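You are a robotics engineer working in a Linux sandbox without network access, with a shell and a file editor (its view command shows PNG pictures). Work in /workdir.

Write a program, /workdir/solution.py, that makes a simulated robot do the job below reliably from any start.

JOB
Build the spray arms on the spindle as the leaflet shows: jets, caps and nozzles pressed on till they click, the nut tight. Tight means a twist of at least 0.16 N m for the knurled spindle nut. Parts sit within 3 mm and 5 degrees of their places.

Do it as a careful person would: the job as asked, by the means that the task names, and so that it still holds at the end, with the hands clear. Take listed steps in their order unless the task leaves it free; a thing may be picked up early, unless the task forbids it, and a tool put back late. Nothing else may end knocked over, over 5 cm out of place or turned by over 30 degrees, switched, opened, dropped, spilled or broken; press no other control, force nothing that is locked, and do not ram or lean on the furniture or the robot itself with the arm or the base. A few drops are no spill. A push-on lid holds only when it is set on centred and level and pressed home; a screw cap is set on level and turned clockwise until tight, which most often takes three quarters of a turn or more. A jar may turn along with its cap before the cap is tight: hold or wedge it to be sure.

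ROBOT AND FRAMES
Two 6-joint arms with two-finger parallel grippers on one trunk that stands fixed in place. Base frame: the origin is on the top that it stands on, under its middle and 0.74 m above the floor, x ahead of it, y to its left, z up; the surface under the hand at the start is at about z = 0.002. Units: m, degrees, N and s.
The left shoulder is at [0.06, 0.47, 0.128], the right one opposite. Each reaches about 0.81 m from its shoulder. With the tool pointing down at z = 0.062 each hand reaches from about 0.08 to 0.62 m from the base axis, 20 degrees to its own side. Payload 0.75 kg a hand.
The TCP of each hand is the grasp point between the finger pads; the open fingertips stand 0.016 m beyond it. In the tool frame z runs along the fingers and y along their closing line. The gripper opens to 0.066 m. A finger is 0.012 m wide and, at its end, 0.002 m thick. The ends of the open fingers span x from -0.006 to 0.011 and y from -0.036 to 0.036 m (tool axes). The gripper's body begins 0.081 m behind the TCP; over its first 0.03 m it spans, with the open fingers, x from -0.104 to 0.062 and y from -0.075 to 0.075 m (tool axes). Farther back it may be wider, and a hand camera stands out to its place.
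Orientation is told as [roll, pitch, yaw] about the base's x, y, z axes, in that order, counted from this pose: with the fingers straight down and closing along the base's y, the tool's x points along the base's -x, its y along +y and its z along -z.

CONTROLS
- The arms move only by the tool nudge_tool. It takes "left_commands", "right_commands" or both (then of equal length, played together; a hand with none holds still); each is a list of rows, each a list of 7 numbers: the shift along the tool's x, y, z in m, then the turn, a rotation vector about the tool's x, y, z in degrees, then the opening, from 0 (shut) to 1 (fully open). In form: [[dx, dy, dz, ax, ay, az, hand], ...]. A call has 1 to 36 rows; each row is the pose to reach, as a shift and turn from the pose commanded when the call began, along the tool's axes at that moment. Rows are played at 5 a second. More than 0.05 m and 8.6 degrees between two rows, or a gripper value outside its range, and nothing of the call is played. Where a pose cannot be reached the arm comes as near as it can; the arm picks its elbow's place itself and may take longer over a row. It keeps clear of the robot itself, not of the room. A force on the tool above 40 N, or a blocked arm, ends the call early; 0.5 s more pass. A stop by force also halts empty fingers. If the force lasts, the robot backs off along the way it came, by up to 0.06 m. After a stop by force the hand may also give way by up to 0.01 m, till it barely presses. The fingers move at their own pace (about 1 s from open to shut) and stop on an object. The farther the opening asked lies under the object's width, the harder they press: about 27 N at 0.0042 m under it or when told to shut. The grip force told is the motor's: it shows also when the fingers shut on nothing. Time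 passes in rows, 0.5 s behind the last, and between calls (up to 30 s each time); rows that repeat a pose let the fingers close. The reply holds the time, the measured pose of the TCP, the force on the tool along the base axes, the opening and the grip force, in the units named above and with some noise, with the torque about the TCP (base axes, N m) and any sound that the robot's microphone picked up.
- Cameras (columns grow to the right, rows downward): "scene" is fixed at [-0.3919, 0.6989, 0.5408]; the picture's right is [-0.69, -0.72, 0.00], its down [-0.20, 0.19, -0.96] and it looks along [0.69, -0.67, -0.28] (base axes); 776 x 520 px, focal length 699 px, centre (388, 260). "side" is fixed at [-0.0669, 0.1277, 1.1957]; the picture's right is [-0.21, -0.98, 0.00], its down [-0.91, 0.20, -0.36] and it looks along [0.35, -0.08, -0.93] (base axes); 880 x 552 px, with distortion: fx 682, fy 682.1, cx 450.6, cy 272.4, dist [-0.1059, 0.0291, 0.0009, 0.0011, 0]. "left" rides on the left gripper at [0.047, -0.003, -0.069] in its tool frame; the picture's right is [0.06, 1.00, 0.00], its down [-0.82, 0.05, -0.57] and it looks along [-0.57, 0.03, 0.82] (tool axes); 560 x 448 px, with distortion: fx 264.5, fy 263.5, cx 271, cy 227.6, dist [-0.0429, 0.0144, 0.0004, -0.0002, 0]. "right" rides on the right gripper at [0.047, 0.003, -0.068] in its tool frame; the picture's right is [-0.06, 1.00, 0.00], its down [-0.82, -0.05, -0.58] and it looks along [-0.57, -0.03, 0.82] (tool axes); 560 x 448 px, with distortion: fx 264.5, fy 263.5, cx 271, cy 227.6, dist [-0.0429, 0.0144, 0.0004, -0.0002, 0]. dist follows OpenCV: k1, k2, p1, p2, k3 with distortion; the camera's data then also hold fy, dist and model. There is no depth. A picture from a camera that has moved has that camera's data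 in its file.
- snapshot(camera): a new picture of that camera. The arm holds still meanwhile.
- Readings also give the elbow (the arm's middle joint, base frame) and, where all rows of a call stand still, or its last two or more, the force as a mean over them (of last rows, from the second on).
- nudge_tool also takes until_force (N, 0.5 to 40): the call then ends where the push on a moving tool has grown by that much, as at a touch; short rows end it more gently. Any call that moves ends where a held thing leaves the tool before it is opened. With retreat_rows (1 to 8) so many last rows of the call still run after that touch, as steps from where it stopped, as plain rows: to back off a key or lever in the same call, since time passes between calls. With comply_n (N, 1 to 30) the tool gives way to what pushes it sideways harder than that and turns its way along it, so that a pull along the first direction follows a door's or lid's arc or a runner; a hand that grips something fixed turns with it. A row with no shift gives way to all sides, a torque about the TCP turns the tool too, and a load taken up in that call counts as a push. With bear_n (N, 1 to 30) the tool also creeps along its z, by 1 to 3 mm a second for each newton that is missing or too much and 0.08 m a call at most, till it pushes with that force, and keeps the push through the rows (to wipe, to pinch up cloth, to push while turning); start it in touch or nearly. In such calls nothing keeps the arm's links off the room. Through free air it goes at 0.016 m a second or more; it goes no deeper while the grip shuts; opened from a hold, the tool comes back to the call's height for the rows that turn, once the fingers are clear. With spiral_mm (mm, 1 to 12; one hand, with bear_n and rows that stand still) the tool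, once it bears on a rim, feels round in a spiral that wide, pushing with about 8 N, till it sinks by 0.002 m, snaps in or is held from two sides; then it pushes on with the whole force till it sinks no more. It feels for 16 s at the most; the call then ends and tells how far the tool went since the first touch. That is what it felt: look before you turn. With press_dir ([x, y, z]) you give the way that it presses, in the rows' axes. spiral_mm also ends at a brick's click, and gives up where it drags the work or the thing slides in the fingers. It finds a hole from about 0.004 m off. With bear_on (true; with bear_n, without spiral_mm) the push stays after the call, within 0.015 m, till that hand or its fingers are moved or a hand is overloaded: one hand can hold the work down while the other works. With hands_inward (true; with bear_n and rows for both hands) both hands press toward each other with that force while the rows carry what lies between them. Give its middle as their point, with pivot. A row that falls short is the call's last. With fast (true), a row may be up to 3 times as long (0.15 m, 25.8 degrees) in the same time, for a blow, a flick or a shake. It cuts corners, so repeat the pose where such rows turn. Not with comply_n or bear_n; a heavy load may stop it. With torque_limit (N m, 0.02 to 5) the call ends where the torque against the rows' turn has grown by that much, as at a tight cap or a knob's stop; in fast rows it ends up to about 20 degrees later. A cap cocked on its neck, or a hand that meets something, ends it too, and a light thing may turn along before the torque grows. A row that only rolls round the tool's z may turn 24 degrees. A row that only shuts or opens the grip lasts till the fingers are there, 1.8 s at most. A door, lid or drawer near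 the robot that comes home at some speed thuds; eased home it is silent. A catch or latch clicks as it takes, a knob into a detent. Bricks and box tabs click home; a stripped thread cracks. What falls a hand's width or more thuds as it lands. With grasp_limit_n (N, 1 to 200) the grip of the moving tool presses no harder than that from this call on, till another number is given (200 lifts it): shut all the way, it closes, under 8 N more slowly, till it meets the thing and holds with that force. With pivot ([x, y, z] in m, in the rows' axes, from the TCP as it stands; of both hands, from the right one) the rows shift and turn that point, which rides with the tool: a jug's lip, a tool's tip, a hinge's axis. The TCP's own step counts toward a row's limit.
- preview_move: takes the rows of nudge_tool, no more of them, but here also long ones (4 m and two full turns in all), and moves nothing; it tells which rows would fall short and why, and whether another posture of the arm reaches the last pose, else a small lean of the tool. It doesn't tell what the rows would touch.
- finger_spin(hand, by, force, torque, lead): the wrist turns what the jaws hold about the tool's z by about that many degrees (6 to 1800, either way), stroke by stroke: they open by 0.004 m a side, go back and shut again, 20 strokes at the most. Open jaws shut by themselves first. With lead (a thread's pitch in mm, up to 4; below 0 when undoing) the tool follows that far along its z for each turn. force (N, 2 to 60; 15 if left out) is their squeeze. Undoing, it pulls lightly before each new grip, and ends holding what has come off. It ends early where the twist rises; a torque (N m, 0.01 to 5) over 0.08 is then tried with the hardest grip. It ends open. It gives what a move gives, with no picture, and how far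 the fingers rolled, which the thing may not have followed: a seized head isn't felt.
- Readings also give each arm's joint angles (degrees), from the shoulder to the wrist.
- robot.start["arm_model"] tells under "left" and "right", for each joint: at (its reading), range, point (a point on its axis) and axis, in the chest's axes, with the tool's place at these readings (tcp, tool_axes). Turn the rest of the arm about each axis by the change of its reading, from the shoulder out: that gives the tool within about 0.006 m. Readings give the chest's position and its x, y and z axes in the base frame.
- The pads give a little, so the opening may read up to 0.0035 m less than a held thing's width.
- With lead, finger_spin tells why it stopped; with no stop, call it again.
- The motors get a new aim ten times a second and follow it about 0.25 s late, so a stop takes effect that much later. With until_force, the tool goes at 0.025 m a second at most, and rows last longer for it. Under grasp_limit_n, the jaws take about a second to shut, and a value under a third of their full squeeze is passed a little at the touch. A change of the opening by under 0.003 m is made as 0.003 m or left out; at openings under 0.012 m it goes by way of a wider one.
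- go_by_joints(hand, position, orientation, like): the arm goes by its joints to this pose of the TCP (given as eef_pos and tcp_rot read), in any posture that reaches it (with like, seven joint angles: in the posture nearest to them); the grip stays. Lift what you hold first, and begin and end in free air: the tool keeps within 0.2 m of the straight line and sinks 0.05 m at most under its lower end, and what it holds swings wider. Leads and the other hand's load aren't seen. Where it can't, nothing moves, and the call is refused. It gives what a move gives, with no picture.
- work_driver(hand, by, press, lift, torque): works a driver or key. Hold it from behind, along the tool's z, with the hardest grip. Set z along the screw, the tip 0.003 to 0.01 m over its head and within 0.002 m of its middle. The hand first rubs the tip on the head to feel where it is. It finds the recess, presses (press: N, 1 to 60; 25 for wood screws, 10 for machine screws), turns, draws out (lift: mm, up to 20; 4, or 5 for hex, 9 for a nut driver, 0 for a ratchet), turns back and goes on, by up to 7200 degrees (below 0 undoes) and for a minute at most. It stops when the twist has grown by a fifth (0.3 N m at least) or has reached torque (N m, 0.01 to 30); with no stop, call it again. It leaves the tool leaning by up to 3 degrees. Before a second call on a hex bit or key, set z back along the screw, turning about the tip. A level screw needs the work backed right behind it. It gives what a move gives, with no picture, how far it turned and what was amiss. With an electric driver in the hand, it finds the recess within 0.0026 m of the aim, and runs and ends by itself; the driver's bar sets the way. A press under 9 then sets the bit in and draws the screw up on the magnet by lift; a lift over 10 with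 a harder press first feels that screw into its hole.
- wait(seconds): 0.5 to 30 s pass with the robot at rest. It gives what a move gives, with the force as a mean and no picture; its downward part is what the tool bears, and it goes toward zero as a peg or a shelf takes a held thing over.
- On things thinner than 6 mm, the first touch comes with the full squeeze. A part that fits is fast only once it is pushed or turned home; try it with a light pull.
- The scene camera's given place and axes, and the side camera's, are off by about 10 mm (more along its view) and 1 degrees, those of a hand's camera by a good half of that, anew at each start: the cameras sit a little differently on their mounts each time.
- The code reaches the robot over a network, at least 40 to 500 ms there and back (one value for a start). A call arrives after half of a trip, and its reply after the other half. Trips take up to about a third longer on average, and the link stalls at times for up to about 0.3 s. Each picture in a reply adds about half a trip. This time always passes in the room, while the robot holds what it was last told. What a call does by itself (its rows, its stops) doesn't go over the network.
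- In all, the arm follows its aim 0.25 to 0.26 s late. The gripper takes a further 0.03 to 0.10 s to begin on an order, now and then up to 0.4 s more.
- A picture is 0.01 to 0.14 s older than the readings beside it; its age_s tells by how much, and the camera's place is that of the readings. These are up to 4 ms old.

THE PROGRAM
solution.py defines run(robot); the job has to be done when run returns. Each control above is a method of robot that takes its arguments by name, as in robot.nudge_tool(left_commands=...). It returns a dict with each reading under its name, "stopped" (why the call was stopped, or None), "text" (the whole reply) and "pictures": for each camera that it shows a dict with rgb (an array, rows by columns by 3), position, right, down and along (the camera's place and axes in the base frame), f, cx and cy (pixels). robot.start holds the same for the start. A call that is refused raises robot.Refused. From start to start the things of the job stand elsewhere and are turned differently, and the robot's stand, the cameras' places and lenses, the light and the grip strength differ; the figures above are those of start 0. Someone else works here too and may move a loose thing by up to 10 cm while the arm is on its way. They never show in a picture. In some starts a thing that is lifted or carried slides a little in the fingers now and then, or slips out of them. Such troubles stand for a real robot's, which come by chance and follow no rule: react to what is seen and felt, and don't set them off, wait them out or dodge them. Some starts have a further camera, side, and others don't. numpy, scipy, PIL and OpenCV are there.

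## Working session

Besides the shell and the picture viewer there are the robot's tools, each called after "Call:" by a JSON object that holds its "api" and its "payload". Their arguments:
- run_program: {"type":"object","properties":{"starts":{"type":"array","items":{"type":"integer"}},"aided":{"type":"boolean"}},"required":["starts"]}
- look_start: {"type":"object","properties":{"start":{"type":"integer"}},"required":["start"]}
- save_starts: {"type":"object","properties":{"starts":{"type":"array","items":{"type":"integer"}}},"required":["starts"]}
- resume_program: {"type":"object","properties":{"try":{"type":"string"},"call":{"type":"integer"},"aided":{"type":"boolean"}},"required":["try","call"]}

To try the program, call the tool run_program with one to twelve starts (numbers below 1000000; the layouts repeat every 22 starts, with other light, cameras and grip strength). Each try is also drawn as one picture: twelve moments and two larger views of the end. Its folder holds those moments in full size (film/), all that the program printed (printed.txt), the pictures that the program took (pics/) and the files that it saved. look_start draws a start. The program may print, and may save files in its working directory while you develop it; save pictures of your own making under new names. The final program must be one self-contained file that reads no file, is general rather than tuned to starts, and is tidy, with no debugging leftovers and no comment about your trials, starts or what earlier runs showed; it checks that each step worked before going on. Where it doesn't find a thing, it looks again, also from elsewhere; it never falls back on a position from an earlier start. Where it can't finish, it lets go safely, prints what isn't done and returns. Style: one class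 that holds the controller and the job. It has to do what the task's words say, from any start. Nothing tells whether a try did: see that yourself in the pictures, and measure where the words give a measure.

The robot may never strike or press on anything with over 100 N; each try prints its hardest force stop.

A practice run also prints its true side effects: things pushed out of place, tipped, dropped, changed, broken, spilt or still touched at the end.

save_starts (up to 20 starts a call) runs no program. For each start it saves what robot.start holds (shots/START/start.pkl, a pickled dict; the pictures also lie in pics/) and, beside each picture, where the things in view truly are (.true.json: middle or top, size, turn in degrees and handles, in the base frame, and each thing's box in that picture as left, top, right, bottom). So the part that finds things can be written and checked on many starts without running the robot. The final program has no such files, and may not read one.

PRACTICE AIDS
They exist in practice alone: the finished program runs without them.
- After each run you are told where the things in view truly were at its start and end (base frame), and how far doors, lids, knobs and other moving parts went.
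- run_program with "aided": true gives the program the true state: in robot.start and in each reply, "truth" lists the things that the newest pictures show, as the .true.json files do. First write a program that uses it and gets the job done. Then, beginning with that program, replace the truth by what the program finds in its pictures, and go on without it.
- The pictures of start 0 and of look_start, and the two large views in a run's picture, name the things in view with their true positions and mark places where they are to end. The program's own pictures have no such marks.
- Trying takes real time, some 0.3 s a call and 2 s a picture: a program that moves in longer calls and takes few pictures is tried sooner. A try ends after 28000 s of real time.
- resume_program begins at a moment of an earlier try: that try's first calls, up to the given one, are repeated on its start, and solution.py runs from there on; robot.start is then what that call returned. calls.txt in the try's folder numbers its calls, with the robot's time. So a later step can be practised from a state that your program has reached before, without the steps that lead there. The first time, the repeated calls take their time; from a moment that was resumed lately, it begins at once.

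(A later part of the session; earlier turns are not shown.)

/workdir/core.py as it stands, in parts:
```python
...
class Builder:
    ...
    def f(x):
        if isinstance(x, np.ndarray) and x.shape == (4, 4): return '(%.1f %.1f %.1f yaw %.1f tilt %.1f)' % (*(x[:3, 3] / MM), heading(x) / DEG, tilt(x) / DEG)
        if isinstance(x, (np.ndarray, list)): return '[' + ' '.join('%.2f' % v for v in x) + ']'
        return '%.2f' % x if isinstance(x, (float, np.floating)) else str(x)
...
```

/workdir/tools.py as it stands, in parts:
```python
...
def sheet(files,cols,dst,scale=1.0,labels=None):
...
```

Call:
{"api": "run_program", "payload": {"starts": [112,113,114,115,116,117,118,119,120,121,122,123]}}

```text
start 112: the program ran to its end; ended at 1537 s after 1016 calls; force stops 0; side effects: none; picture: runs/042_start112/film.png
truly, at the start (base frame, m): bearing ring middle [0.352, -0.414, 0.008], turned -130.0 degrees; wash arm middle [0.465, -0.033, 0.015], turned -89.0 degrees; spacer sleeve middle [0.173, -0.117, 0.011], turned 92.0 degrees; bearing ring middle [0.147, -0.202, 0.006], turned -17.0 degrees; rinse arm middle [0.485, -0.381, 0.017], turned -90.0 degrees; thrust washer middle [0.284, -0.365, 0.007], turned 36.0 degrees; drive jet middle [0.237, -0.175, 0.011], turned -153.0 degrees; wash jet middle [0.235, -0.098, 0.011], turned -47.0 degrees; wash jet middle [0.306, 0.006, 0.011], turned -134.0 degrees; wash jet middle [0.274, -0.133, 0.011], turned -97.0 degrees; wash jet middle [0.057, -0.089, 0.009], turned 54.0 degrees; drive jet middle [0.303, 0.057, 0.011], turned 10.0 degrees; flushing cap middle [0.214, -0.226, 0.008], turned 157.0 degrees; flushing cap middle [0.244, 0.045, 0.01], turned -89.0 degrees; rinse nozzle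 middle [0.304, -0.516, 0.011], turned 114.0 degrees; rinse nozzle middle [0.217, -0.288, 0.009], turned -22.0 degrees
truly, at the end (base frame, m): bearing ring middle [0.342, -0.23, 0.048], turned -99.0 degrees; wash arm middle [0.342, -0.23, 0.067], turned -91.0 degrees; spacer sleeve middle [0.342, -0.23, 0.091], turned 101.0 degrees; bearing ring middle [0.342, -0.23, 0.108], turned -15.0 degrees; rinse arm middle [0.342, -0.23, 0.129], turned 1.0 degrees; thrust washer middle [0.342, -0.23, 0.148], turned 36.0 degrees; drive jet middle [0.34, -0.342, 0.081], turned -166.0 degrees; wash jet middle [0.344, -0.15, 0.081], turned 42.0 degrees; wash jet middle [0.341, -0.278, 0.081], turned -45.0 degrees; wash jet middle [0.343, -0.182, 0.081], turned 171.0 degrees; wash jet middle [0.341, -0.31, 0.081], turned 164.0 degrees; drive jet middle [0.344, -0.118, 0.081], turned 10.0 degrees; flushing cap middle [0.345, -0.084, 0.08], turned 156.0 degrees; flushing cap middle [0.339, -0.376, 0.08], turned -91.0 degrees; rinse nozzle middle [0.287, -0.231, 0.137], turned -153.0 degrees; rinse nozzle middle [0.442, -0.229, 0.137], turned 71.0 degrees
Trouble: the rinse nozzle has shifted in the fingers
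The spray arms are built.

start 113: the program ran to its end; ended at 1996 s after 1265 calls; force stops 0; side effects: none; picture: runs/042_start113/film.png
truly, at the start (base frame, m): bearing ring middle [0.251, -0.091, 0.008], turned -68.0 degrees; wash arm middle [0.485, -0.062, 0.015], turned -90.0 degrees; spacer sleeve middle [0.221, -0.3, 0.013], turned -148.0 degrees; bearing ring middle [0.275, -0.513, 0.008], turned -12.0 degrees; rinse arm middle [0.484, -0.358, 0.017], turned -91.0 degrees; thrust washer middle [0.37, -0.383, 0.007], turned -107.0 degrees; drive jet middle [0.175, -0.193, 0.009], turned -67.0 degrees; wash jet middle [0.251, -0.018, 0.011], turned -3.0 degrees; wash jet middle [0.171, -0.067, 0.009], turned 170.0 degrees; wash jet middle [0.217, -0.031, 0.01], turned -93.0 degrees; wash jet middle [0.393, -0.086, 0.011], turned 59.0 degrees; drive jet middle [0.22, -0.25, 0.01], turned -15.0 degrees; flushing cap middle [0.39, 0.008, 0.01], turned 25.0 degrees; flushing cap middle [0.264, -0.203, 0.01], turned 80.0 degrees; rinse nozzle middle [0.147, -0.303, 0.009], turned 23.0 degrees; rinse nozzle middle [0.425, -0.122, 0.011], turned -20.0 degrees
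truly, at the end (base frame, m): bearing ring middle [0.342, -0.23, 0.048], turned -74.0 degrees; wash arm middle [0.342, -0.23, 0.067], turned -90.0 degrees; spacer sleeve middle [0.342, -0.23, 0.091], turned -144.0 degrees; bearing ring middle [0.342, -0.23, 0.108], turned -10.0 degrees; rinse arm middle [0.342, -0.23, 0.129], turned -180.0 degrees; thrust washer middle [0.342, -0.23, 0.148], turned -62.0 degrees; drive jet middle [0.342, -0.342, 0.081], turned -67.0 degrees; wash jet middle [0.342, -0.182, 0.081], turned -94.0 degrees; wash jet middle [0.342, -0.31, 0.081], turned -100.0 degrees; wash jet middle [0.342, -0.278, 0.081], turned -3.0 degrees; wash jet middle [0.342, -0.15, 0.081], turned 151.0 degrees; drive jet middle [0.342, -0.118, 0.081], turned -95.0 degrees; flushing cap middle [0.342, -0.376, 0.08], turned 23.0 degrees; flushing cap middle [0.342, -0.084, 0.08], turned 70.0 degrees; rinse nozzle middle [0.242, -0.231, 0.137], turned 113.0 degrees; rinse nozzle middle [0.287, -0.23, 0.138], turned 73.0 degrees
Trouble: the flushing cap has shifted in the fingers
Trouble: the flushing cap has shifted in the fingers
Trouble: the rinse nozzle has shifted in the fingers
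The spray arms are built.

start 114: the program ran to its end; ended at 1373 s after 1062 calls; force stops 0; side effects: none; picture: runs/042_start114/film.png
truly, at the start (base frame, m): bearing ring middle [0.126, -0.287, 0.006], turned 23.0 degrees; wash arm middle [0.467, -0.063, 0.015], turned -91.0 degrees; spacer sleeve middle [0.257, -0.318, 0.013], turned -124.0 degrees; bearing ring middle [0.149, -0.231, 0.006], turned -170.0 degrees; rinse arm middle [0.471, -0.423, 0.017], turned -82.0 degrees; thrust washer middle [0.354, -0.505, 0.007], turned -124.0 degrees; drive jet middle [0.347, -0.02, 0.011], turned 126.0 degrees; wash jet middle [0.413, -0.245, 0.011], turned -58.0 degrees; wash jet middle [0.216, -0.13, 0.009], turned 117.0 degrees; wash jet middle [0.277, -0.392, 0.011], turned 73.0 degrees; wash jet middle [0.228, -0.018, 0.011], turned -116.0 degrees; drive jet middle [0.384, -0.335, 0.011], turned -146.0 degrees; flushing cap middle [0.183, 0.074, 0.008], turned 85.0 degrees; flushing cap middle [0.412, -0.008, 0.01], turned 11.0 degrees; rinse nozzle middle [0.298, -0.102, 0.011], turned 14.0 degrees; rinse nozzle middle [0.359, -0.405, 0.011], turned 60.0 degrees
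truly, at the end (base frame, m): bearing ring middle [0.342, -0.23, 0.048], turned 25.0 degrees; wash arm middle [0.342, -0.23, 0.067], turned -91.0 degrees; spacer sleeve middle [0.342, -0.23, 0.091], turned -132.0 degrees; bearing ring middle [0.342, -0.23, 0.108], turned -172.0 degrees; rinse arm middle [0.342, -0.23, 0.129], turned -2.0 degrees; thrust washer middle [0.342, -0.23, 0.148], turned -124.0 degrees; drive jet middle [0.341, -0.342, 0.081], turned 126.0 degrees; wash jet middle [0.343, -0.15, 0.081], turned 41.0 degrees; wash jet middle [0.343, -0.182, 0.081], turned 22.0 degrees; wash jet middle [0.341, -0.31, 0.081], turned 164.0 degrees; wash jet middle [0.342, -0.278, 0.081], turned -23.0 degrees; drive jet middle [0.343, -0.118, 0.081], turned 33.0 degrees; flushing cap middle [0.341, -0.376, 0.08], turned 84.0 degrees; flushing cap middle [0.344, -0.084, 0.08], turned 29.0 degrees; rinse nozzle middle [0.242, -0.227, 0.138], turned 110.0 degrees; rinse nozzle middle [0.442, -0.233, 0.138], turned -167.0 degrees
Trouble: the drive jet is no longer where it was
Trouble: the hand does not get to its place
The spray arms are built.

start 115: the program ran to its end; ended at 1601 s after 1246 calls; force stops 0; side effects: none; picture: runs/042_start115/film.png
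truly, at the start (base frame, m): bearing ring middle [0.412, -0.058, 0.008], turned -174.0 degrees; wash arm middle [0.485, -0.062, 0.015], turned -90.0 degrees; spacer sleeve middle [0.312, -0.408, 0.013], turned -166.0 degrees; bearing ring middle [0.195, -0.177, 0.006], turned -116.0 degrees; rinse arm middle [0.482, -0.393, 0.017], turned -89.0 degrees; thrust washer middle [0.171, -0.3, 0.005], turned 18.0 degrees; drive jet middle [0.357, -0.069, 0.011], turned 16.0 degrees; wash jet middle [0.245, -0.292, 0.011], turned 70.0 degrees; wash jet middle [0.306, 0.029, 0.011], turned 93.0 degrees; wash jet middle [0.124, -0.025, 0.009], turned -122.0 degrees; wash jet middle [0.373, -0.006, 0.011], turned -141.0 degrees; drive jet middle [0.409, 0.033, 0.011], turned -176.0 degrees; flushing cap middle [0.255, -0.183, 0.01], turned 104.0 degrees; flushing cap middle [0.254, -0.367, 0.01], turned -158.0 degrees; rinse nozzle middle [0.202, -0.355, 0.009], turned 94.0 degrees; rinse nozzle middle [0.383, -0.119, 0.011], turned -93.0 degrees
truly, at the end (base frame, m): bearing ring middle [0.342, -0.23, 0.108], turned -166.0 degrees; wash arm middle [0.342, -0.23, 0.067], turned -90.0 degrees; spacer sleeve middle [0.342, -0.23, 0.091], turned -179.0 degrees; bearing ring middle [0.342, -0.23, 0.048], turned -108.0 degrees; rinse arm middle [0.342, -0.23, 0.129], turned 0.0 degrees; thrust washer middle [0.342, -0.23, 0.148], turned 22.0 degrees; drive jet middle [0.342, -0.118, 0.081], turned -68.0 degrees; wash jet middle [0.341, -0.31, 0.081], turned 160.0 degrees; wash jet middle [0.342, -0.182, 0.081], turned 5.0 degrees; wash jet middle [0.342, -0.15, 0.081], turned -52.0 degrees; wash jet middle [0.341, -0.278, 0.081], turned -71.0 degrees; drive jet middle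 [0.341, -0.342, 0.081], turned 143.0 degrees; flushing cap middle [0.343, -0.084, 0.08], turned 104.0 degrees; flushing cap middle [0.341, -0.376, 0.08], turned -148.0 degrees; rinse nozzle middle [0.287, -0.229, 0.138], turned -163.0 degrees; rinse nozzle middle [0.397, -0.23, 0.137], turned -3.0 degrees
Trouble: the flushing cap is no longer where it was
Trouble: the drive jet has shifted in the fingers
The spray arms are built.

start 116: the program ran to its end; ended at 1361 s after 998 calls; force stops 0; side effects: none; picture: runs/042_start116/film.png
truly, at the start (base frame, m): bearing ring middle [0.154, -0.002, 0.006], turned -114.0 degrees; wash arm middle [0.48, -0.034, 0.015], turned -88.0 degrees; spacer sleeve middle [0.332, -0.013, 0.013], turned -138.0 degrees; bearing ring middle [0.223, -0.094, 0.008], turned 131.0 degrees; rinse arm middle [0.467, -0.365, 0.017], turned -100.0 degrees; thrust washer middle [0.218, -0.392, 0.006], turned -7.0 degrees; drive jet middle [0.287, -0.018, 0.011], turned -103.0 degrees; wash jet middle [0.184, -0.215, 0.009], turned 144.0 degrees; wash jet middle [0.397, -0.089, 0.011], turned -113.0 degrees; wash jet middle [0.388, -0.138, 0.011], turned -136.0 degrees; wash jet middle [0.22, -0.183, 0.01], turned -174.0 degrees; drive jet middle [0.384, -0.029, 0.011], turned -70.0 degrees; flushing cap middle [0.286, -0.104, 0.01], turned 45.0 degrees; flushing cap middle [0.273, -0.319, 0.01], turned -52.0 degrees; rinse nozzle middle [0.343, -0.444, 0.011], turned -72.0 degrees; rinse nozzle middle [0.215, -0.499, 0.009], turned -92.0 degrees
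truly, at the end (base frame, m): bearing ring middle [0.342, -0.23, 0.048], turned -106.0 degrees; wash arm middle [0.342, -0.23, 0.067], turned -90.0 degrees; spacer sleeve middle [0.342, -0.23, 0.091], turned -142.0 degrees; bearing ring middle [0.342, -0.23, 0.108], turned 130.0 degrees; rinse arm middle [0.342, -0.23, 0.129], turned 178.0 degrees; thrust washer middle [0.342, -0.23, 0.148], turned -8.0 degrees; drive jet middle [0.342, -0.342, 0.081], turned -105.0 degrees; wash jet middle [0.342, -0.182, 0.081], turned 52.0 degrees; wash jet middle [0.342, -0.278, 0.081], turned 145.0 degrees; wash jet middle [0.342, -0.15, 0.081], turned -48.0 degrees; wash jet middle [0.342, -0.31, 0.081], turned 5.0 degrees; drive jet middle [0.342, -0.118, 0.081], turned -103.0 degrees; flushing cap middle [0.342, -0.084, 0.08], turned 44.0 degrees; flushing cap middle [0.342, -0.376, 0.08], turned -54.0 degrees; rinse nozzle middle [0.397, -0.232, 0.137], turned 54.0 degrees; rinse nozzle middle [0.242, -0.227, 0.138], turned -15.0 degrees
Trouble: the rinse nozzle has shifted in the fingers
The spray arms are built.

start 117: the program ran to its end; ended at 1497 s after 1076 calls; force stops 0; side effects: none; picture: runs/042_start117/film.png
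truly, at the start (base frame, m): bearing ring middle [0.162, -0.082, 0.006], turned -81.0 degrees; wash arm middle [0.485, -0.062, 0.015], turned -90.0 degrees; spacer sleeve middle [0.217, -0.04, 0.012], turned 171.0 degrees; bearing ring middle [0.42, -0.196, 0.008], turned -16.0 degrees; rinse arm middle [0.485, -0.38, 0.017], turned -90.0 degrees; thrust washer middle [0.326, -0.449, 0.007], turned 35.0 degrees; drive jet middle [0.379, 0.101, 0.011], turned -18.0 degrees; wash jet middle [0.098, -0.062, 0.009], turned -106.0 degrees; wash jet middle [0.408, -0.125, 0.011], turned 87.0 degrees; wash jet middle [0.41, -0.344, 0.011], turned 46.0 degrees; wash jet middle [0.386, -0.054, 0.011], turned -129.0 degrees; drive jet middle [0.228, -0.246, 0.011], turned 106.0 degrees; flushing cap middle [0.269, -0.336, 0.01], turned -32.0 degrees; flushing cap middle [0.219, -0.164, 0.01], turned 59.0 degrees; rinse nozzle middle [0.32, -0.498, 0.011], turned -60.0 degrees; rinse nozzle middle [0.397, -0.534, 0.011], turned -127.0 degrees
truly, at the end (base frame, m): bearing ring middle [0.342, -0.23, 0.048], turned -79.0 degrees; wash arm middle [0.342, -0.23, 0.067], turned -90.0 degrees; spacer sleeve middle [0.342, -0.23, 0.091], turned 173.0 degrees; bearing ring middle [0.342, -0.23, 0.108], turned 7.0 degrees; rinse arm middle [0.342, -0.23, 0.129], turned -180.0 degrees; thrust washer middle [0.342, -0.23, 0.148], turned 4.0 degrees; drive jet middle [0.342, -0.342, 0.081], turned -73.0 degrees; wash jet middle [0.342, -0.31, 0.081], turned -17.0 degrees; wash jet middle [0.342, -0.182, 0.081], turned -53.0 degrees; wash jet middle [0.342, -0.278, 0.081], turned -171.0 degrees; wash jet middle [0.342, -0.15, 0.081], turned -39.0 degrees; drive jet middle [0.342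, -0.118, 0.081], turned 126.0 degrees; flushing cap middle [0.342, -0.376, 0.08], turned -31.0 degrees; flushing cap middle [0.342, -0.084, 0.08], turned 59.0 degrees; rinse nozzle middle [0.397, -0.23, 0.138], turned 20.0 degrees; rinse nozzle middle [0.287, -0.23, 0.138], turned -30.0 degrees
Trouble: the rinse nozzle has shifted in the fingers
The spray arms are built.

start 118: the program ran to its end; ended at 1550 s after 949 calls; force stops 0; side effects: none; picture: runs/042_start118/film.png
truly, at the start (base frame, m): bearing ring middle [0.184, -0.074, 0.006], turned -79.0 degrees; wash arm middle [0.479, -0.079, 0.015], turned -91.0 degrees; spacer sleeve middle [0.233, -0.077, 0.013], turned -101.0 degrees; bearing ring middle [0.124, -0.34, 0.006], turned -125.0 degrees; rinse arm middle [0.489, -0.38, 0.017], turned -93.0 degrees; thrust washer middle [0.326, -0.448, 0.007], turned 112.0 degrees; drive jet middle [0.401, -0.349, 0.011], turned -126.0 degrees; wash jet middle [0.211, -0.139, 0.009], turned 153.0 degrees; wash jet middle [0.427, -0.244, 0.011], turned -58.0 degrees; wash jet middle [0.209, -0.315, 0.009], turned -53.0 degrees; wash jet middle [0.193, -0.22, 0.009], turned -168.0 degrees; drive jet middle [0.24, -0.19, 0.011], turned 55.0 degrees; flushing cap middle [0.313, 0.069, 0.01], turned 88.0 degrees; flushing cap middle [0.109, -0.083, 0.008], turned 66.0 degrees; rinse nozzle middle [0.44, -0.438, 0.011], turned 81.0 degrees; rinse nozzle middle [0.252, -0.366, 0.011], turned -125.0 degrees
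truly, at the end (base frame, m): bearing ring middle [0.342, -0.23, 0.048], turned -71.0 degrees; wash arm middle [0.342, -0.23, 0.067], turned -90.0 degrees; spacer sleeve middle [0.342, -0.23, 0.091], turned -105.0 degrees; bearing ring middle [0.342, -0.23, 0.108], turned 179.0 degrees; rinse arm middle [0.342, -0.23, 0.129], turned 180.0 degrees; thrust washer middle [0.342, -0.23, 0.148], turned 84.0 degrees; drive jet middle [0.342, -0.342, 0.081], turned -113.0 degrees; wash jet middle [0.342, -0.15, 0.081], turned -114.0 degrees; wash jet middle [0.342, -0.278, 0.081], turned 15.0 degrees; wash jet middle [0.342, -0.31, 0.081], turned 39.0 degrees; wash jet middle [0.342, -0.182, 0.081], turned 103.0 degrees; drive jet middle [0.342, -0.118, 0.081], turned 46.0 degrees; flushing cap middle [0.342, -0.376, 0.08], turned 27.0 degrees; flushing cap middle [0.342, -0.084, 0.08], turned 69.0 degrees; rinse nozzle middle [0.397, -0.23, 0.138], turned 169.0 degrees; rinse nozzle middle [0.287, -0.23, 0.138], turned -33.0 degrees
The spray arms are built.

start 119: the program ran to its end; ended at 1324 s after 995 calls; force stops 0; side effects: none; picture: runs/042_start119/film.png
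truly, at the start (base frame, m): bearing ring middle [0.258, -0.136, 0.008], turned -35.0 degrees; wash arm middle [0.485, -0.062, 0.015], turned -90.0 degrees; spacer sleeve middle [0.252, -0.191, 0.013], turned -126.0 degrees; bearing ring middle [0.238, -0.505, 0.008], turned -160.0 degrees; rinse arm middle [0.485, -0.38, 0.017], turned -90.0 degrees; thrust washer middle [0.436, -0.279, 0.007], turned 77.0 degrees; drive jet middle [0.238, -0.402, 0.011], turned 114.0 degrees; wash jet middle [0.109, -0.254, 0.009], turned 1.0 degrees; wash jet middle [0.307, 0.075, 0.011], turned 155.0 degrees; wash jet middle [0.368, -0.454, 0.011], turned -122.0 degrees; wash jet middle [0.334, 0.036, 0.011], turned -81.0 degrees; drive jet middle [0.277, 0.022, 0.011], turned 151.0 degrees; flushing cap middle [0.426, -0.143, 0.01], turned 88.0 degrees; flushing cap middle [0.305, -0.058, 0.01], turned 50.0 degrees; rinse nozzle middle [0.234, -0.456, 0.011], turned 118.0 degrees; rinse nozzle middle [0.213, -0.306, 0.009], turned 166.0 degrees
truly, at the end (base frame, m): bearing ring middle [0.342, -0.23, 0.048], turned -40.0 degrees; wash arm middle [0.342, -0.23, 0.067], turned -90.0 degrees; spacer sleeve middle [0.342, -0.23, 0.091], turned -126.0 degrees; bearing ring middle [0.342, -0.23, 0.108], turned -161.0 degrees; rinse arm middle [0.342, -0.23, 0.129], turned 179.0 degrees; thrust washer middle [0.342, -0.23, 0.148], turned 77.0 degrees; drive jet middle [0.342, -0.118, 0.081], turned 112.0 degrees; wash jet middle [0.341, -0.31, 0.081], turned 90.0 degrees; wash jet middle [0.342, -0.182, 0.081], turned 14.0 degrees; wash jet middle [0.341, -0.278, 0.081], turned -32.0 degrees; wash jet middle [0.342, -0.15, 0.081], turned 17.0 degrees; drive jet middle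 [0.341, -0.342, 0.081], turned 155.0 degrees; flushing cap middle [0.341, -0.376, 0.08], turned 86.0 degrees; flushing cap middle [0.342, -0.084, 0.08], turned 59.0 degrees; rinse nozzle middle [0.442, -0.232, 0.138], turned -159.0 degrees; rinse nozzle middle [0.397, -0.231, 0.138], turned -50.0 degrees
The spray arms are built.

start 120: the program ran to its end; ended at 1739 s after 1048 calls; force stops 0; side effects: none; picture: runs/042_start120/film.png
truly, at the start (base frame, m): bearing ring middle [0.263, -0.276, 0.008], turned 25.0 degrees; wash arm middle [0.485, -0.062, 0.015], turned -90.0 degrees; spacer sleeve middle [0.398, -0.122, 0.013], turned 58.0 degrees; bearing ring middle [0.27, -0.352, 0.008], turned -86.0 degrees; rinse arm middle [0.462, -0.37, 0.017], turned 77.0 degrees; thrust washer middle [0.202, -0.093, 0.005], turned 63.0 degrees; drive jet middle [0.435, -0.184, 0.011], turned 119.0 degrees; wash jet middle [0.263, -0.008, 0.011], turned 0.0 degrees; wash jet middle [0.294, -0.126, 0.011], turned -173.0 degrees; wash jet middle [0.417, 0.123, 0.011], turned -10.0 degrees; wash jet middle [0.226, 0.074, 0.011], turned 141.0 degrees; drive jet middle [0.255, -0.087, 0.011], turned -8.0 degrees; flushing cap middle [0.413, 0.017, 0.01], turned -81.0 degrees; flushing cap middle [0.355, 0.033, 0.01], turned -57.0 degrees; rinse nozzle middle [0.161, -0.31, 0.009], turned 42.0 degrees; rinse nozzle middle [0.325, -0.037, 0.011], turned -92.0 degrees
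truly, at the end (base frame, m): bearing ring middle [0.342, -0.23, 0.048], turned 28.0 degrees; wash arm middle [0.342, -0.23, 0.067], turned -90.0 degrees; spacer sleeve middle [0.342, -0.23, 0.091], turned -149.0 degrees; bearing ring middle [0.342, -0.23, 0.108], turned -84.0 degrees; rinse arm middle [0.342, -0.23, 0.129], turned 0.0 degrees; thrust washer middle [0.342, -0.23, 0.148], turned 64.0 degrees; drive jet middle [0.341, -0.118, 0.081], turned 120.0 degrees; wash jet middle [0.342, -0.182, 0.081], turned -88.0 degrees; wash jet middle [0.342, -0.15, 0.081], turned -82.0 degrees; wash jet middle [0.343, -0.278, 0.081], turned 30.0 degrees; wash jet middle [0.343, -0.31, 0.081], turned -128.0 degrees; drive jet middle [0.343, -0.342, 0.081], turned -9.0 degrees; flushing cap middle [0.343, -0.376, 0.08], turned 29.0 degrees; flushing cap middle [0.341, -0.084, 0.08], turned -57.0 degrees; rinse nozzle middle [0.397, -0.23, 0.138], turned 131.0 degrees; rinse nozzle middle [0.442, -0.229, 0.137], turned 26.0 degrees
The spray arms are built.

start 121: the program ran to its end; ended at 1327 s after 991 calls; force stops 0; side effects: none; picture: runs/042_start121/film.png
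truly, at the start (base frame, m): bearing ring middle [0.403, -0.139, 0.008], turned -70.0 degrees; wash arm middle [0.491, -0.04, 0.015], turned -88.0 degrees; spacer sleeve middle [0.379, -0.393, 0.013], turned 164.0 degrees; bearing ring middle [0.421, -0.241, 0.008], turned -80.0 degrees; rinse arm middle [0.437, -0.406, 0.017], turned -89.0 degrees; thrust washer middle [0.202, -0.337, 0.005], turned 81.0 degrees; drive jet middle [0.306, 0.05, 0.011], turned 154.0 degrees; wash jet middle [0.225, -0.22, 0.011], turned 116.0 degrees; wash jet middle [0.097, -0.09, 0.009], turned -163.0 degrees; wash jet middle [0.271, -0.162, 0.011], turned 120.0 degrees; wash jet middle [0.207, -0.178, 0.009], turned -137.0 degrees; drive jet middle [0.331, -0.017, 0.011], turned 168.0 degrees; flushing cap middle [0.417, -0.057, 0.01], turned 2.0 degrees; flushing cap middle [0.429, 0.036, 0.01], turned 46.0 degrees; rinse nozzle middle [0.231, -0.284, 0.011], turned 125.0 degrees; rinse nozzle middle [0.271, -0.358, 0.011], turned -47.0 degrees
truly, at the end (base frame, m): bearing ring middle [0.342, -0.23, 0.108], turned 120.0 degrees; wash arm middle [0.342, -0.23, 0.067], turned -90.0 degrees; spacer sleeve middle [0.342, -0.23, 0.091], turned 165.0 degrees; bearing ring middle [0.342, -0.23, 0.048], turned -76.0 degrees; rinse arm middle [0.342, -0.23, 0.129], turned 1.0 degrees; thrust washer middle [0.342, -0.23, 0.148], turned 83.0 degrees; drive jet middle [0.342, -0.342, 0.081], turned 156.0 degrees; wash jet middle [0.342, -0.278, 0.081], turned -172.0 degrees; wash jet middle [0.342, -0.182, 0.081], turned 106.0 degrees; wash jet middle [0.342, -0.15, 0.081], turned -150.0 degrees; wash jet middle [0.342, -0.31, 0.081], turned -46.0 degrees; drive jet middle [0.342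, -0.118, 0.081], turned 166.0 degrees; flushing cap middle [0.342, -0.084, 0.08], turned 2.0 degrees; flushing cap middle [0.341, -0.376, 0.08], turned -4.0 degrees; rinse nozzle middle [0.442, -0.228, 0.137], turned -147.0 degrees; rinse nozzle middle [0.287, -0.231, 0.137], turned 45.0 degrees
The spray arms are built.

start 122: the program ran to its end; ended at 1422 s after 1093 calls; force stops 0; side effects: none; picture: runs/042_start122/film.png
truly, at the start (base frame, m): bearing ring middle [0.429, -0.295, 0.008], turned -25.0 degrees; wash arm middle [0.484, -0.036, 0.015], turned -92.0 degrees; spacer sleeve middle [0.398, 0.033, 0.013], turned 80.0 degrees; bearing ring middle [0.147, -0.192, 0.006], turned -124.0 degrees; rinse arm middle [0.485, -0.38, 0.017], turned -90.0 degrees; thrust washer middle [0.237, -0.253, 0.007], turned -109.0 degrees; drive jet middle [0.392, -0.36, 0.011], turned -61.0 degrees; wash jet middle [0.293, -0.385, 0.011], turned -158.0 degrees; wash jet middle [0.259, -0.144, 0.011], turned -154.0 degrees; wash jet middle [0.385, 0.132, 0.011], turned 75.0 degrees; wash jet middle [0.264, 0.014, 0.011], turned 163.0 degrees; drive jet middle [0.424, -0.128, 0.011], turned 155.0 degrees; flushing cap middle [0.424, 0.091, 0.01], turned -21.0 degrees; flushing cap middle [0.211, -0.132, 0.008], turned -11.0 degrees; rinse nozzle middle [0.122, -0.275, 0.009], turned 125.0 degrees; rinse nozzle middle [0.36, -0.437, 0.011], turned 81.0 degrees
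truly, at the end (base frame, m): bearing ring middle [0.342, -0.23, 0.108], turned -28.0 degrees; wash arm middle [0.342, -0.23, 0.067], turned -89.0 degrees; spacer sleeve middle [0.342, -0.23, 0.091], turned 59.0 degrees; bearing ring middle [0.342, -0.23, 0.048], turned -123.0 degrees; rinse arm middle [0.342, -0.23, 0.129], turned 179.0 degrees; thrust washer middle [0.342, -0.231, 0.148], turned -89.0 degrees; drive jet middle [0.34, -0.118, 0.081], turned -66.0 degrees; wash jet middle [0.34, -0.15, 0.081], turned -149.0 degrees; wash jet middle [0.341, -0.182, 0.081], turned 116.0 degrees; wash jet middle [0.343, -0.278, 0.081], turned 86.0 degrees; wash jet middle [0.344, -0.31, 0.081], turned -106.0 degrees; drive jet middle [0.345, -0.342, 0.081], turned 157.0 degrees; flushing cap middle [0.339, -0.084, 0.08], turned -60.0 degrees; flushing cap middle [0.345, -0.376, 0.08], turned -15.0 degrees; rinse nozzle middle [0.442, -0.232, 0.138], turned -160.0 degrees; rinse nozzle middle [0.288, -0.229, 0.138], turned -157.0 degrees
Trouble: the wash jet is no longer where it was
Trouble: the rinse nozzle has shifted in the fingers
The spray arms are built.

start 123: the program ran to its end; ended at 1332 s after 948 calls; force stops 0; side effects: none; picture: runs/042_start123/film.png
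truly, at the start (base frame, m): bearing ring middle [0.171, -0.217, 0.006], turned 33.0 degrees; wash arm middle [0.485, -0.062, 0.015], turned -90.0 degrees; spacer sleeve middle [0.253, -0.072, 0.013], turned -59.0 degrees; bearing ring middle [0.309, -0.493, 0.008], turned -128.0 degrees; rinse arm middle [0.462, -0.366, 0.017], turned 73.0 degrees; thrust washer middle [0.351, -0.436, 0.007], turned -10.0 degrees; drive jet middle [0.092, -0.316, 0.009], turned 132.0 degrees; wash jet middle [0.305, 0.049, 0.011], turned 90.0 degrees; wash jet middle [0.436, 0.055, 0.011], turned 131.0 degrees; wash jet middle [0.247, -0.35, 0.011], turned 132.0 degrees; wash jet middle [0.287, -0.338, 0.011], turned -134.0 degrees; drive jet middle [0.312, -0.059, 0.011], turned -118.0 degrees; flushing cap middle [0.425, -0.207, 0.01], turned 177.0 degrees; flushing cap middle [0.421, 0.006, 0.01], turned -163.0 degrees; rinse nozzle middle [0.24, -0.245, 0.011], turned -118.0 degrees; rinse nozzle middle [0.378, -0.533, 0.011], turned 173.0 degrees
truly, at the end (base frame, m): bearing ring middle [0.342, -0.23, 0.048], turned 29.0 degrees; wash arm middle [0.342, -0.23, 0.067], turned -90.0 degrees; spacer sleeve middle [0.342, -0.23, 0.091], turned -70.0 degrees; bearing ring middle [0.342, -0.23, 0.108], turned -130.0 degrees; rinse arm middle [0.342, -0.23, 0.129], turned 0.0 degrees; thrust washer middle [0.342, -0.23, 0.148], turned -80.0 degrees; drive jet middle [0.342, -0.342, 0.081], turned 109.0 degrees; wash jet middle [0.342, -0.15, 0.081], turned 179.0 degrees; wash jet middle [0.342, -0.278, 0.081], turned 179.0 degrees; wash jet middle [0.342, -0.182, 0.081], turned 39.0 degrees; wash jet middle [0.342, -0.31, 0.081], turned -46.0 degrees; drive jet middle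 [0.343, -0.118, 0.081], turned -90.0 degrees; flushing cap middle [0.343, -0.084, 0.08], turned -164.0 degrees; flushing cap middle [0.342, -0.376, 0.08], turned -144.0 degrees; rinse nozzle middle [0.442, -0.23, 0.138], turned -10.0 degrees; rinse nozzle middle [0.242, -0.23, 0.137], turned -101.0 degrees
The spray arms are built.
```

```bash
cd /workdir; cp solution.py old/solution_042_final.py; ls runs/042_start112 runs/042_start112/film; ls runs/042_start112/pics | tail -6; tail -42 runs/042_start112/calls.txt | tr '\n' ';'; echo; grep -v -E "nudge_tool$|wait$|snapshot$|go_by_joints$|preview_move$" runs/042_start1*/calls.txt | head
python - <<'F'
import cv2,glob
from tools import sheet
S=list(range(112,124))
sheet([cv2.imread(f'runs/042_start{s}/film.png')[600:1000,20:620] for s in S],3,'tmp/o.png',1.0,labels=S)
sheet([cv2.imread(sorted(glob.glob(f'runs/042_start{s}/pics/*right.png'),key=lambda f:int(f.split('/')[-1].split('_')[0]))[-1]) for s in S],4,'tmp/o2.png',0.85,labels=S)
F
```

```text
runs/042_start112:
calls.txt
film
film.png
pics
printed.txt
solution.py

runs/042_start112/film:
00_0s.png
01_47s.png
02_84s.png
03_155s.png
04_248s.png
05_388s.png
06_531s.png
07_728s.png
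08_899s.png
09_1105s.png
10_1295s.png
11_1537s.png
969_right.json
969_right.png
983_right.json
983_right.png
991_right.json
991_right.png
975 1465.3 s nudge_tool;976 1469.5 s nudge_tool;977 1470.4 s go_by_joints;978 1471.6 s nudge_tool;979 1475.2 s nudge_tool;980 1476.6 s wait;981 1476.9 s snapshot;982 1478.2 s nudge_tool;983 1479.2 s nudge_tool;984 1481.3 s nudge_tool;985 1483.6 s nudge_tool;986 1485.7 s nudge_tool;987 1487.2 s nudge_tool;988 1494.8 s nudge_tool;989 1495.8 s go_by_joints;990 1497.0 s nudge_tool;991 1500.5 s nudge_tool;992 1501.9 s wait;993 1502.2 s snapshot;994 1503.5 s nudge_tool;995 1504.9 s nudge_tool;996 1511.3 s nudge_tool;997 1512.3 s go_by_joints;998 1513.3 s nudge_tool;999 1514.3 s nudge_tool;1000 1515.3 s nudge_tool;1001 1516.3 s nudge_tool;1002 1517.3 s nudge_tool;1003 1518.3 s nudge_tool;1004 1519.3 s nudge_tool;1005 1520.3 s nudge_tool;1006 1521.3 s nudge_tool;1007 1522.3 s go_by_joints;1008 1523.5 s nudge_tool;1009 1525.0 s nudge_tool;1010 1528.4 s nudge_tool;1011 1529.6 s wait;1012 1529.9 s snapshot;1013 1531.3 s nudge_tool;1014 1532.6 s wait;1015 1533.0 s snapshot;1016 1536.6 s nudge_tool;
```

View /workdir/tmp/o.png

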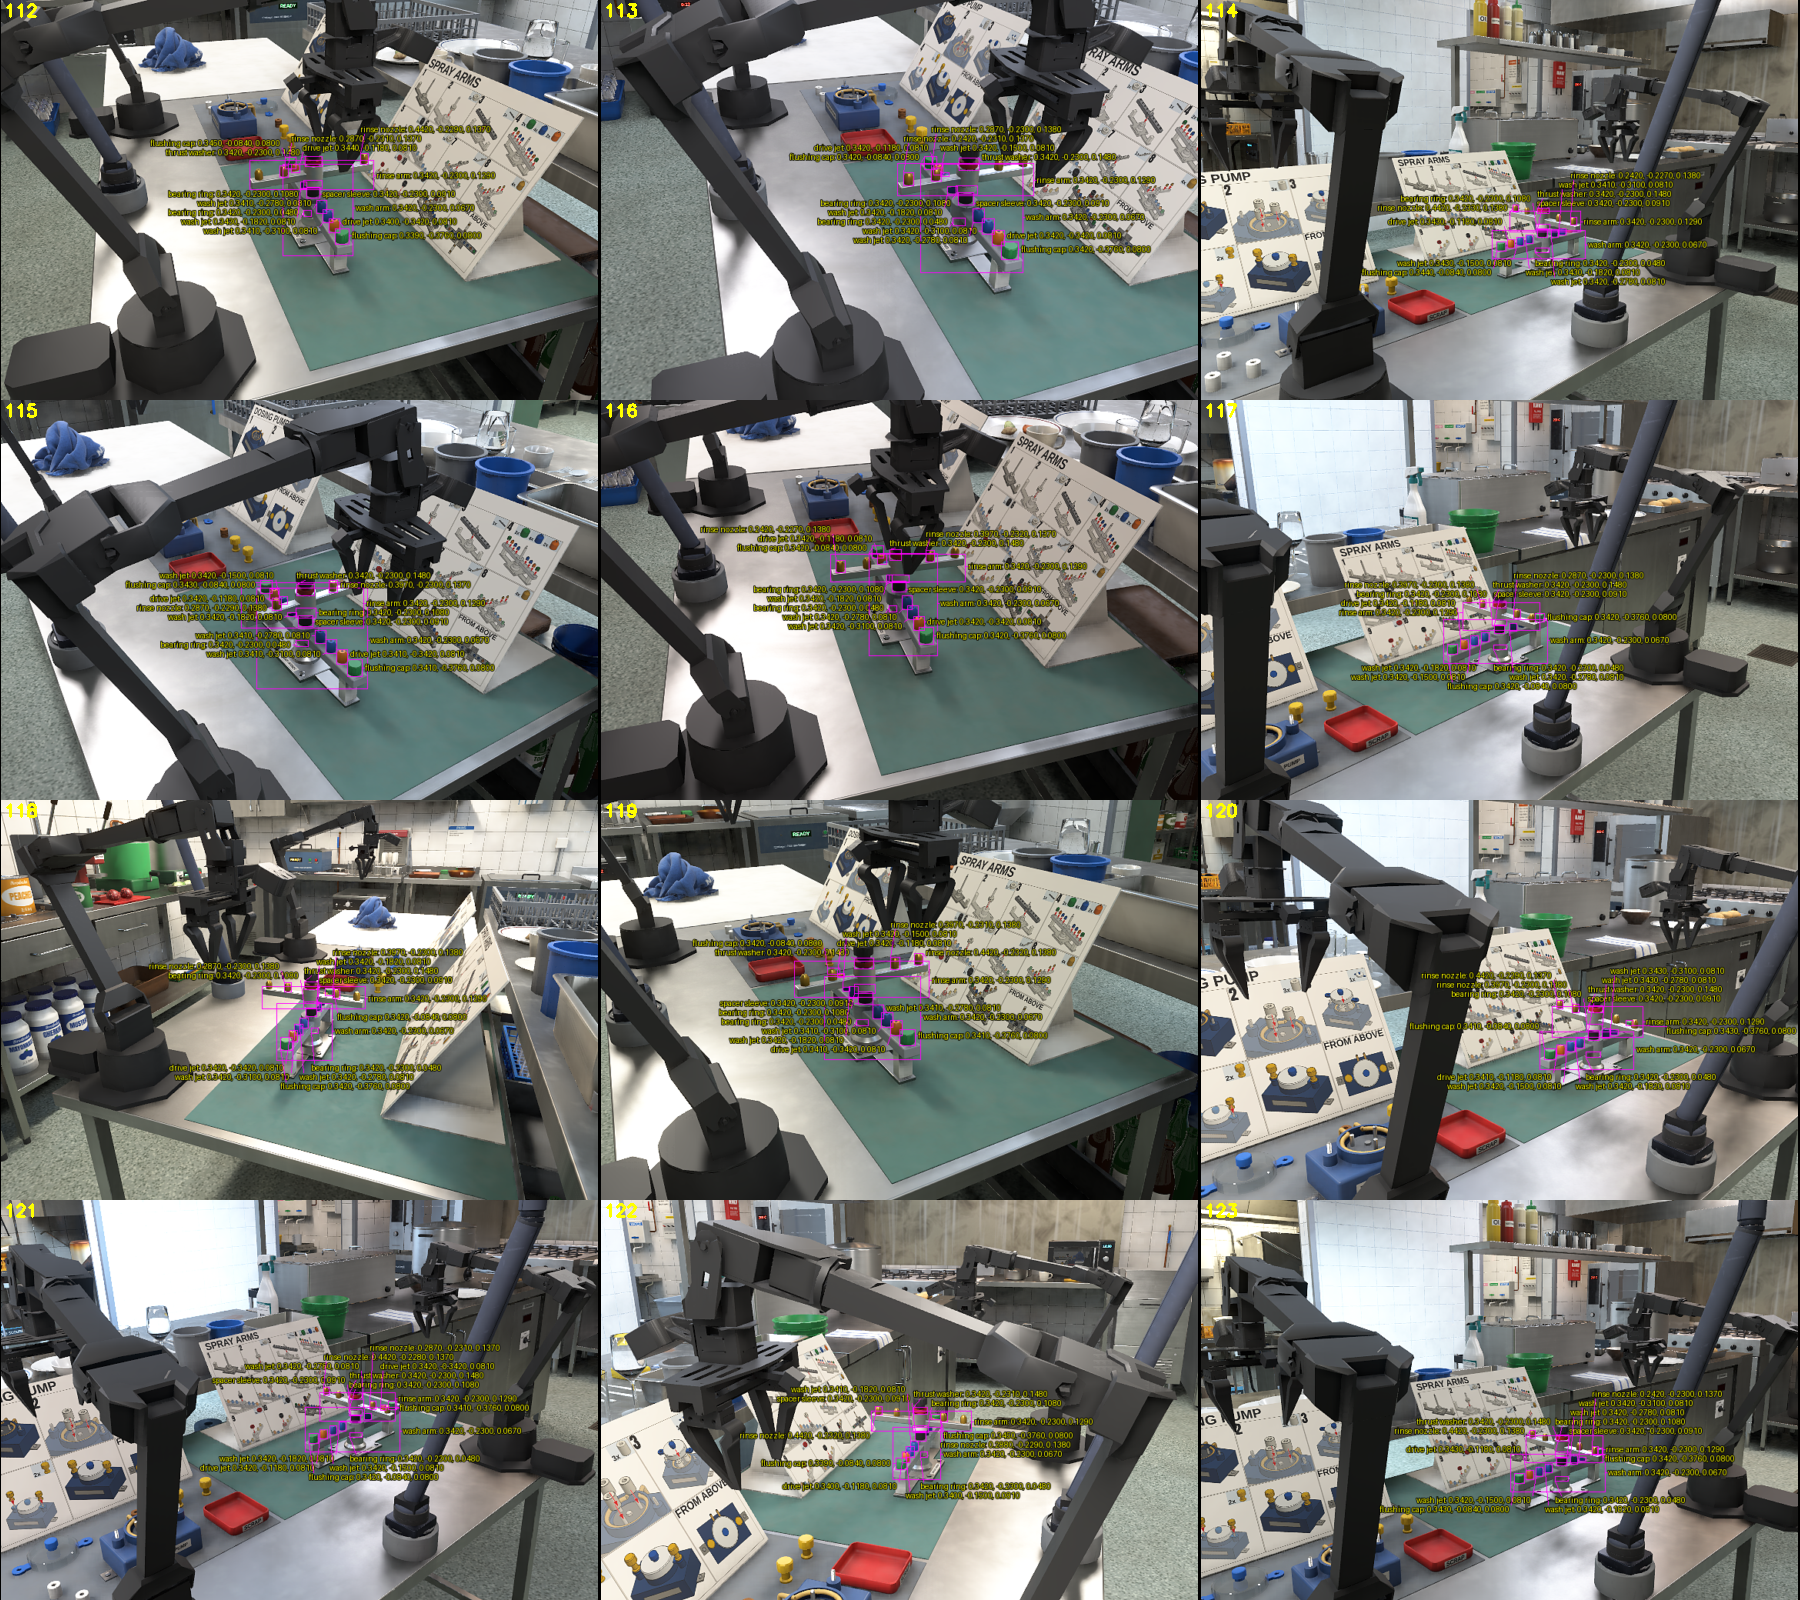

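View /workdir/tmp/o2.png

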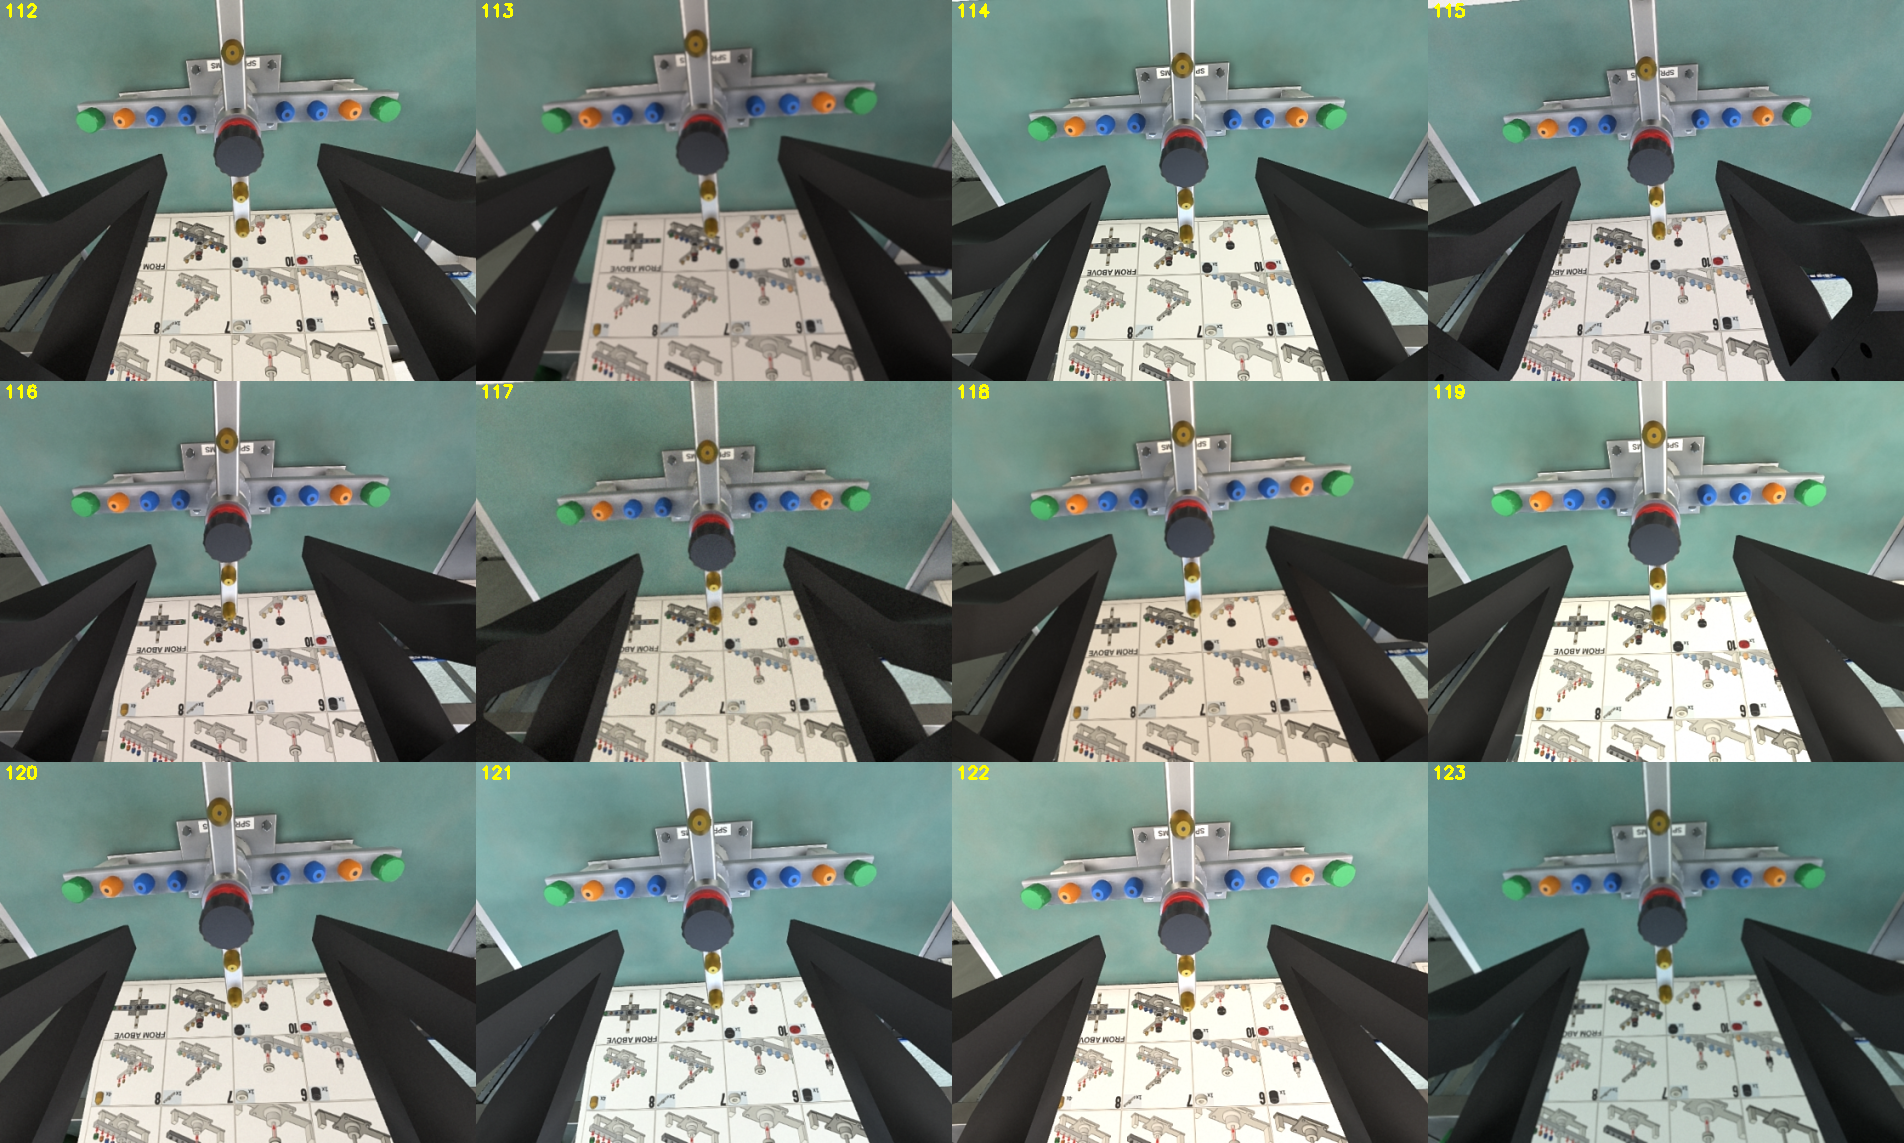

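```bash
cd /workdir; cmp solution.py final.py && echo same; wc -l solution.py; ls; ls tries 2>/dev/null | tail -5
```

```text
same
1784 solution.py
__pycache__
ba.py
build.sh
cal0.py
core.py
dev.py
devlog.py
devsol.py
devstate.py
dimfit.py
ed.py
ex.py
exp.py
final.py
final.sh
fric.py
kin.py
lk.py
models.py
off.py
old
pics
plot_st.py
rp.py
runs
shots
solution.py
solution_exp.py
src
stair.py
start0
t1.py
t2.py
t3.py
t4.py
tmp
tools.py
vw.py
```

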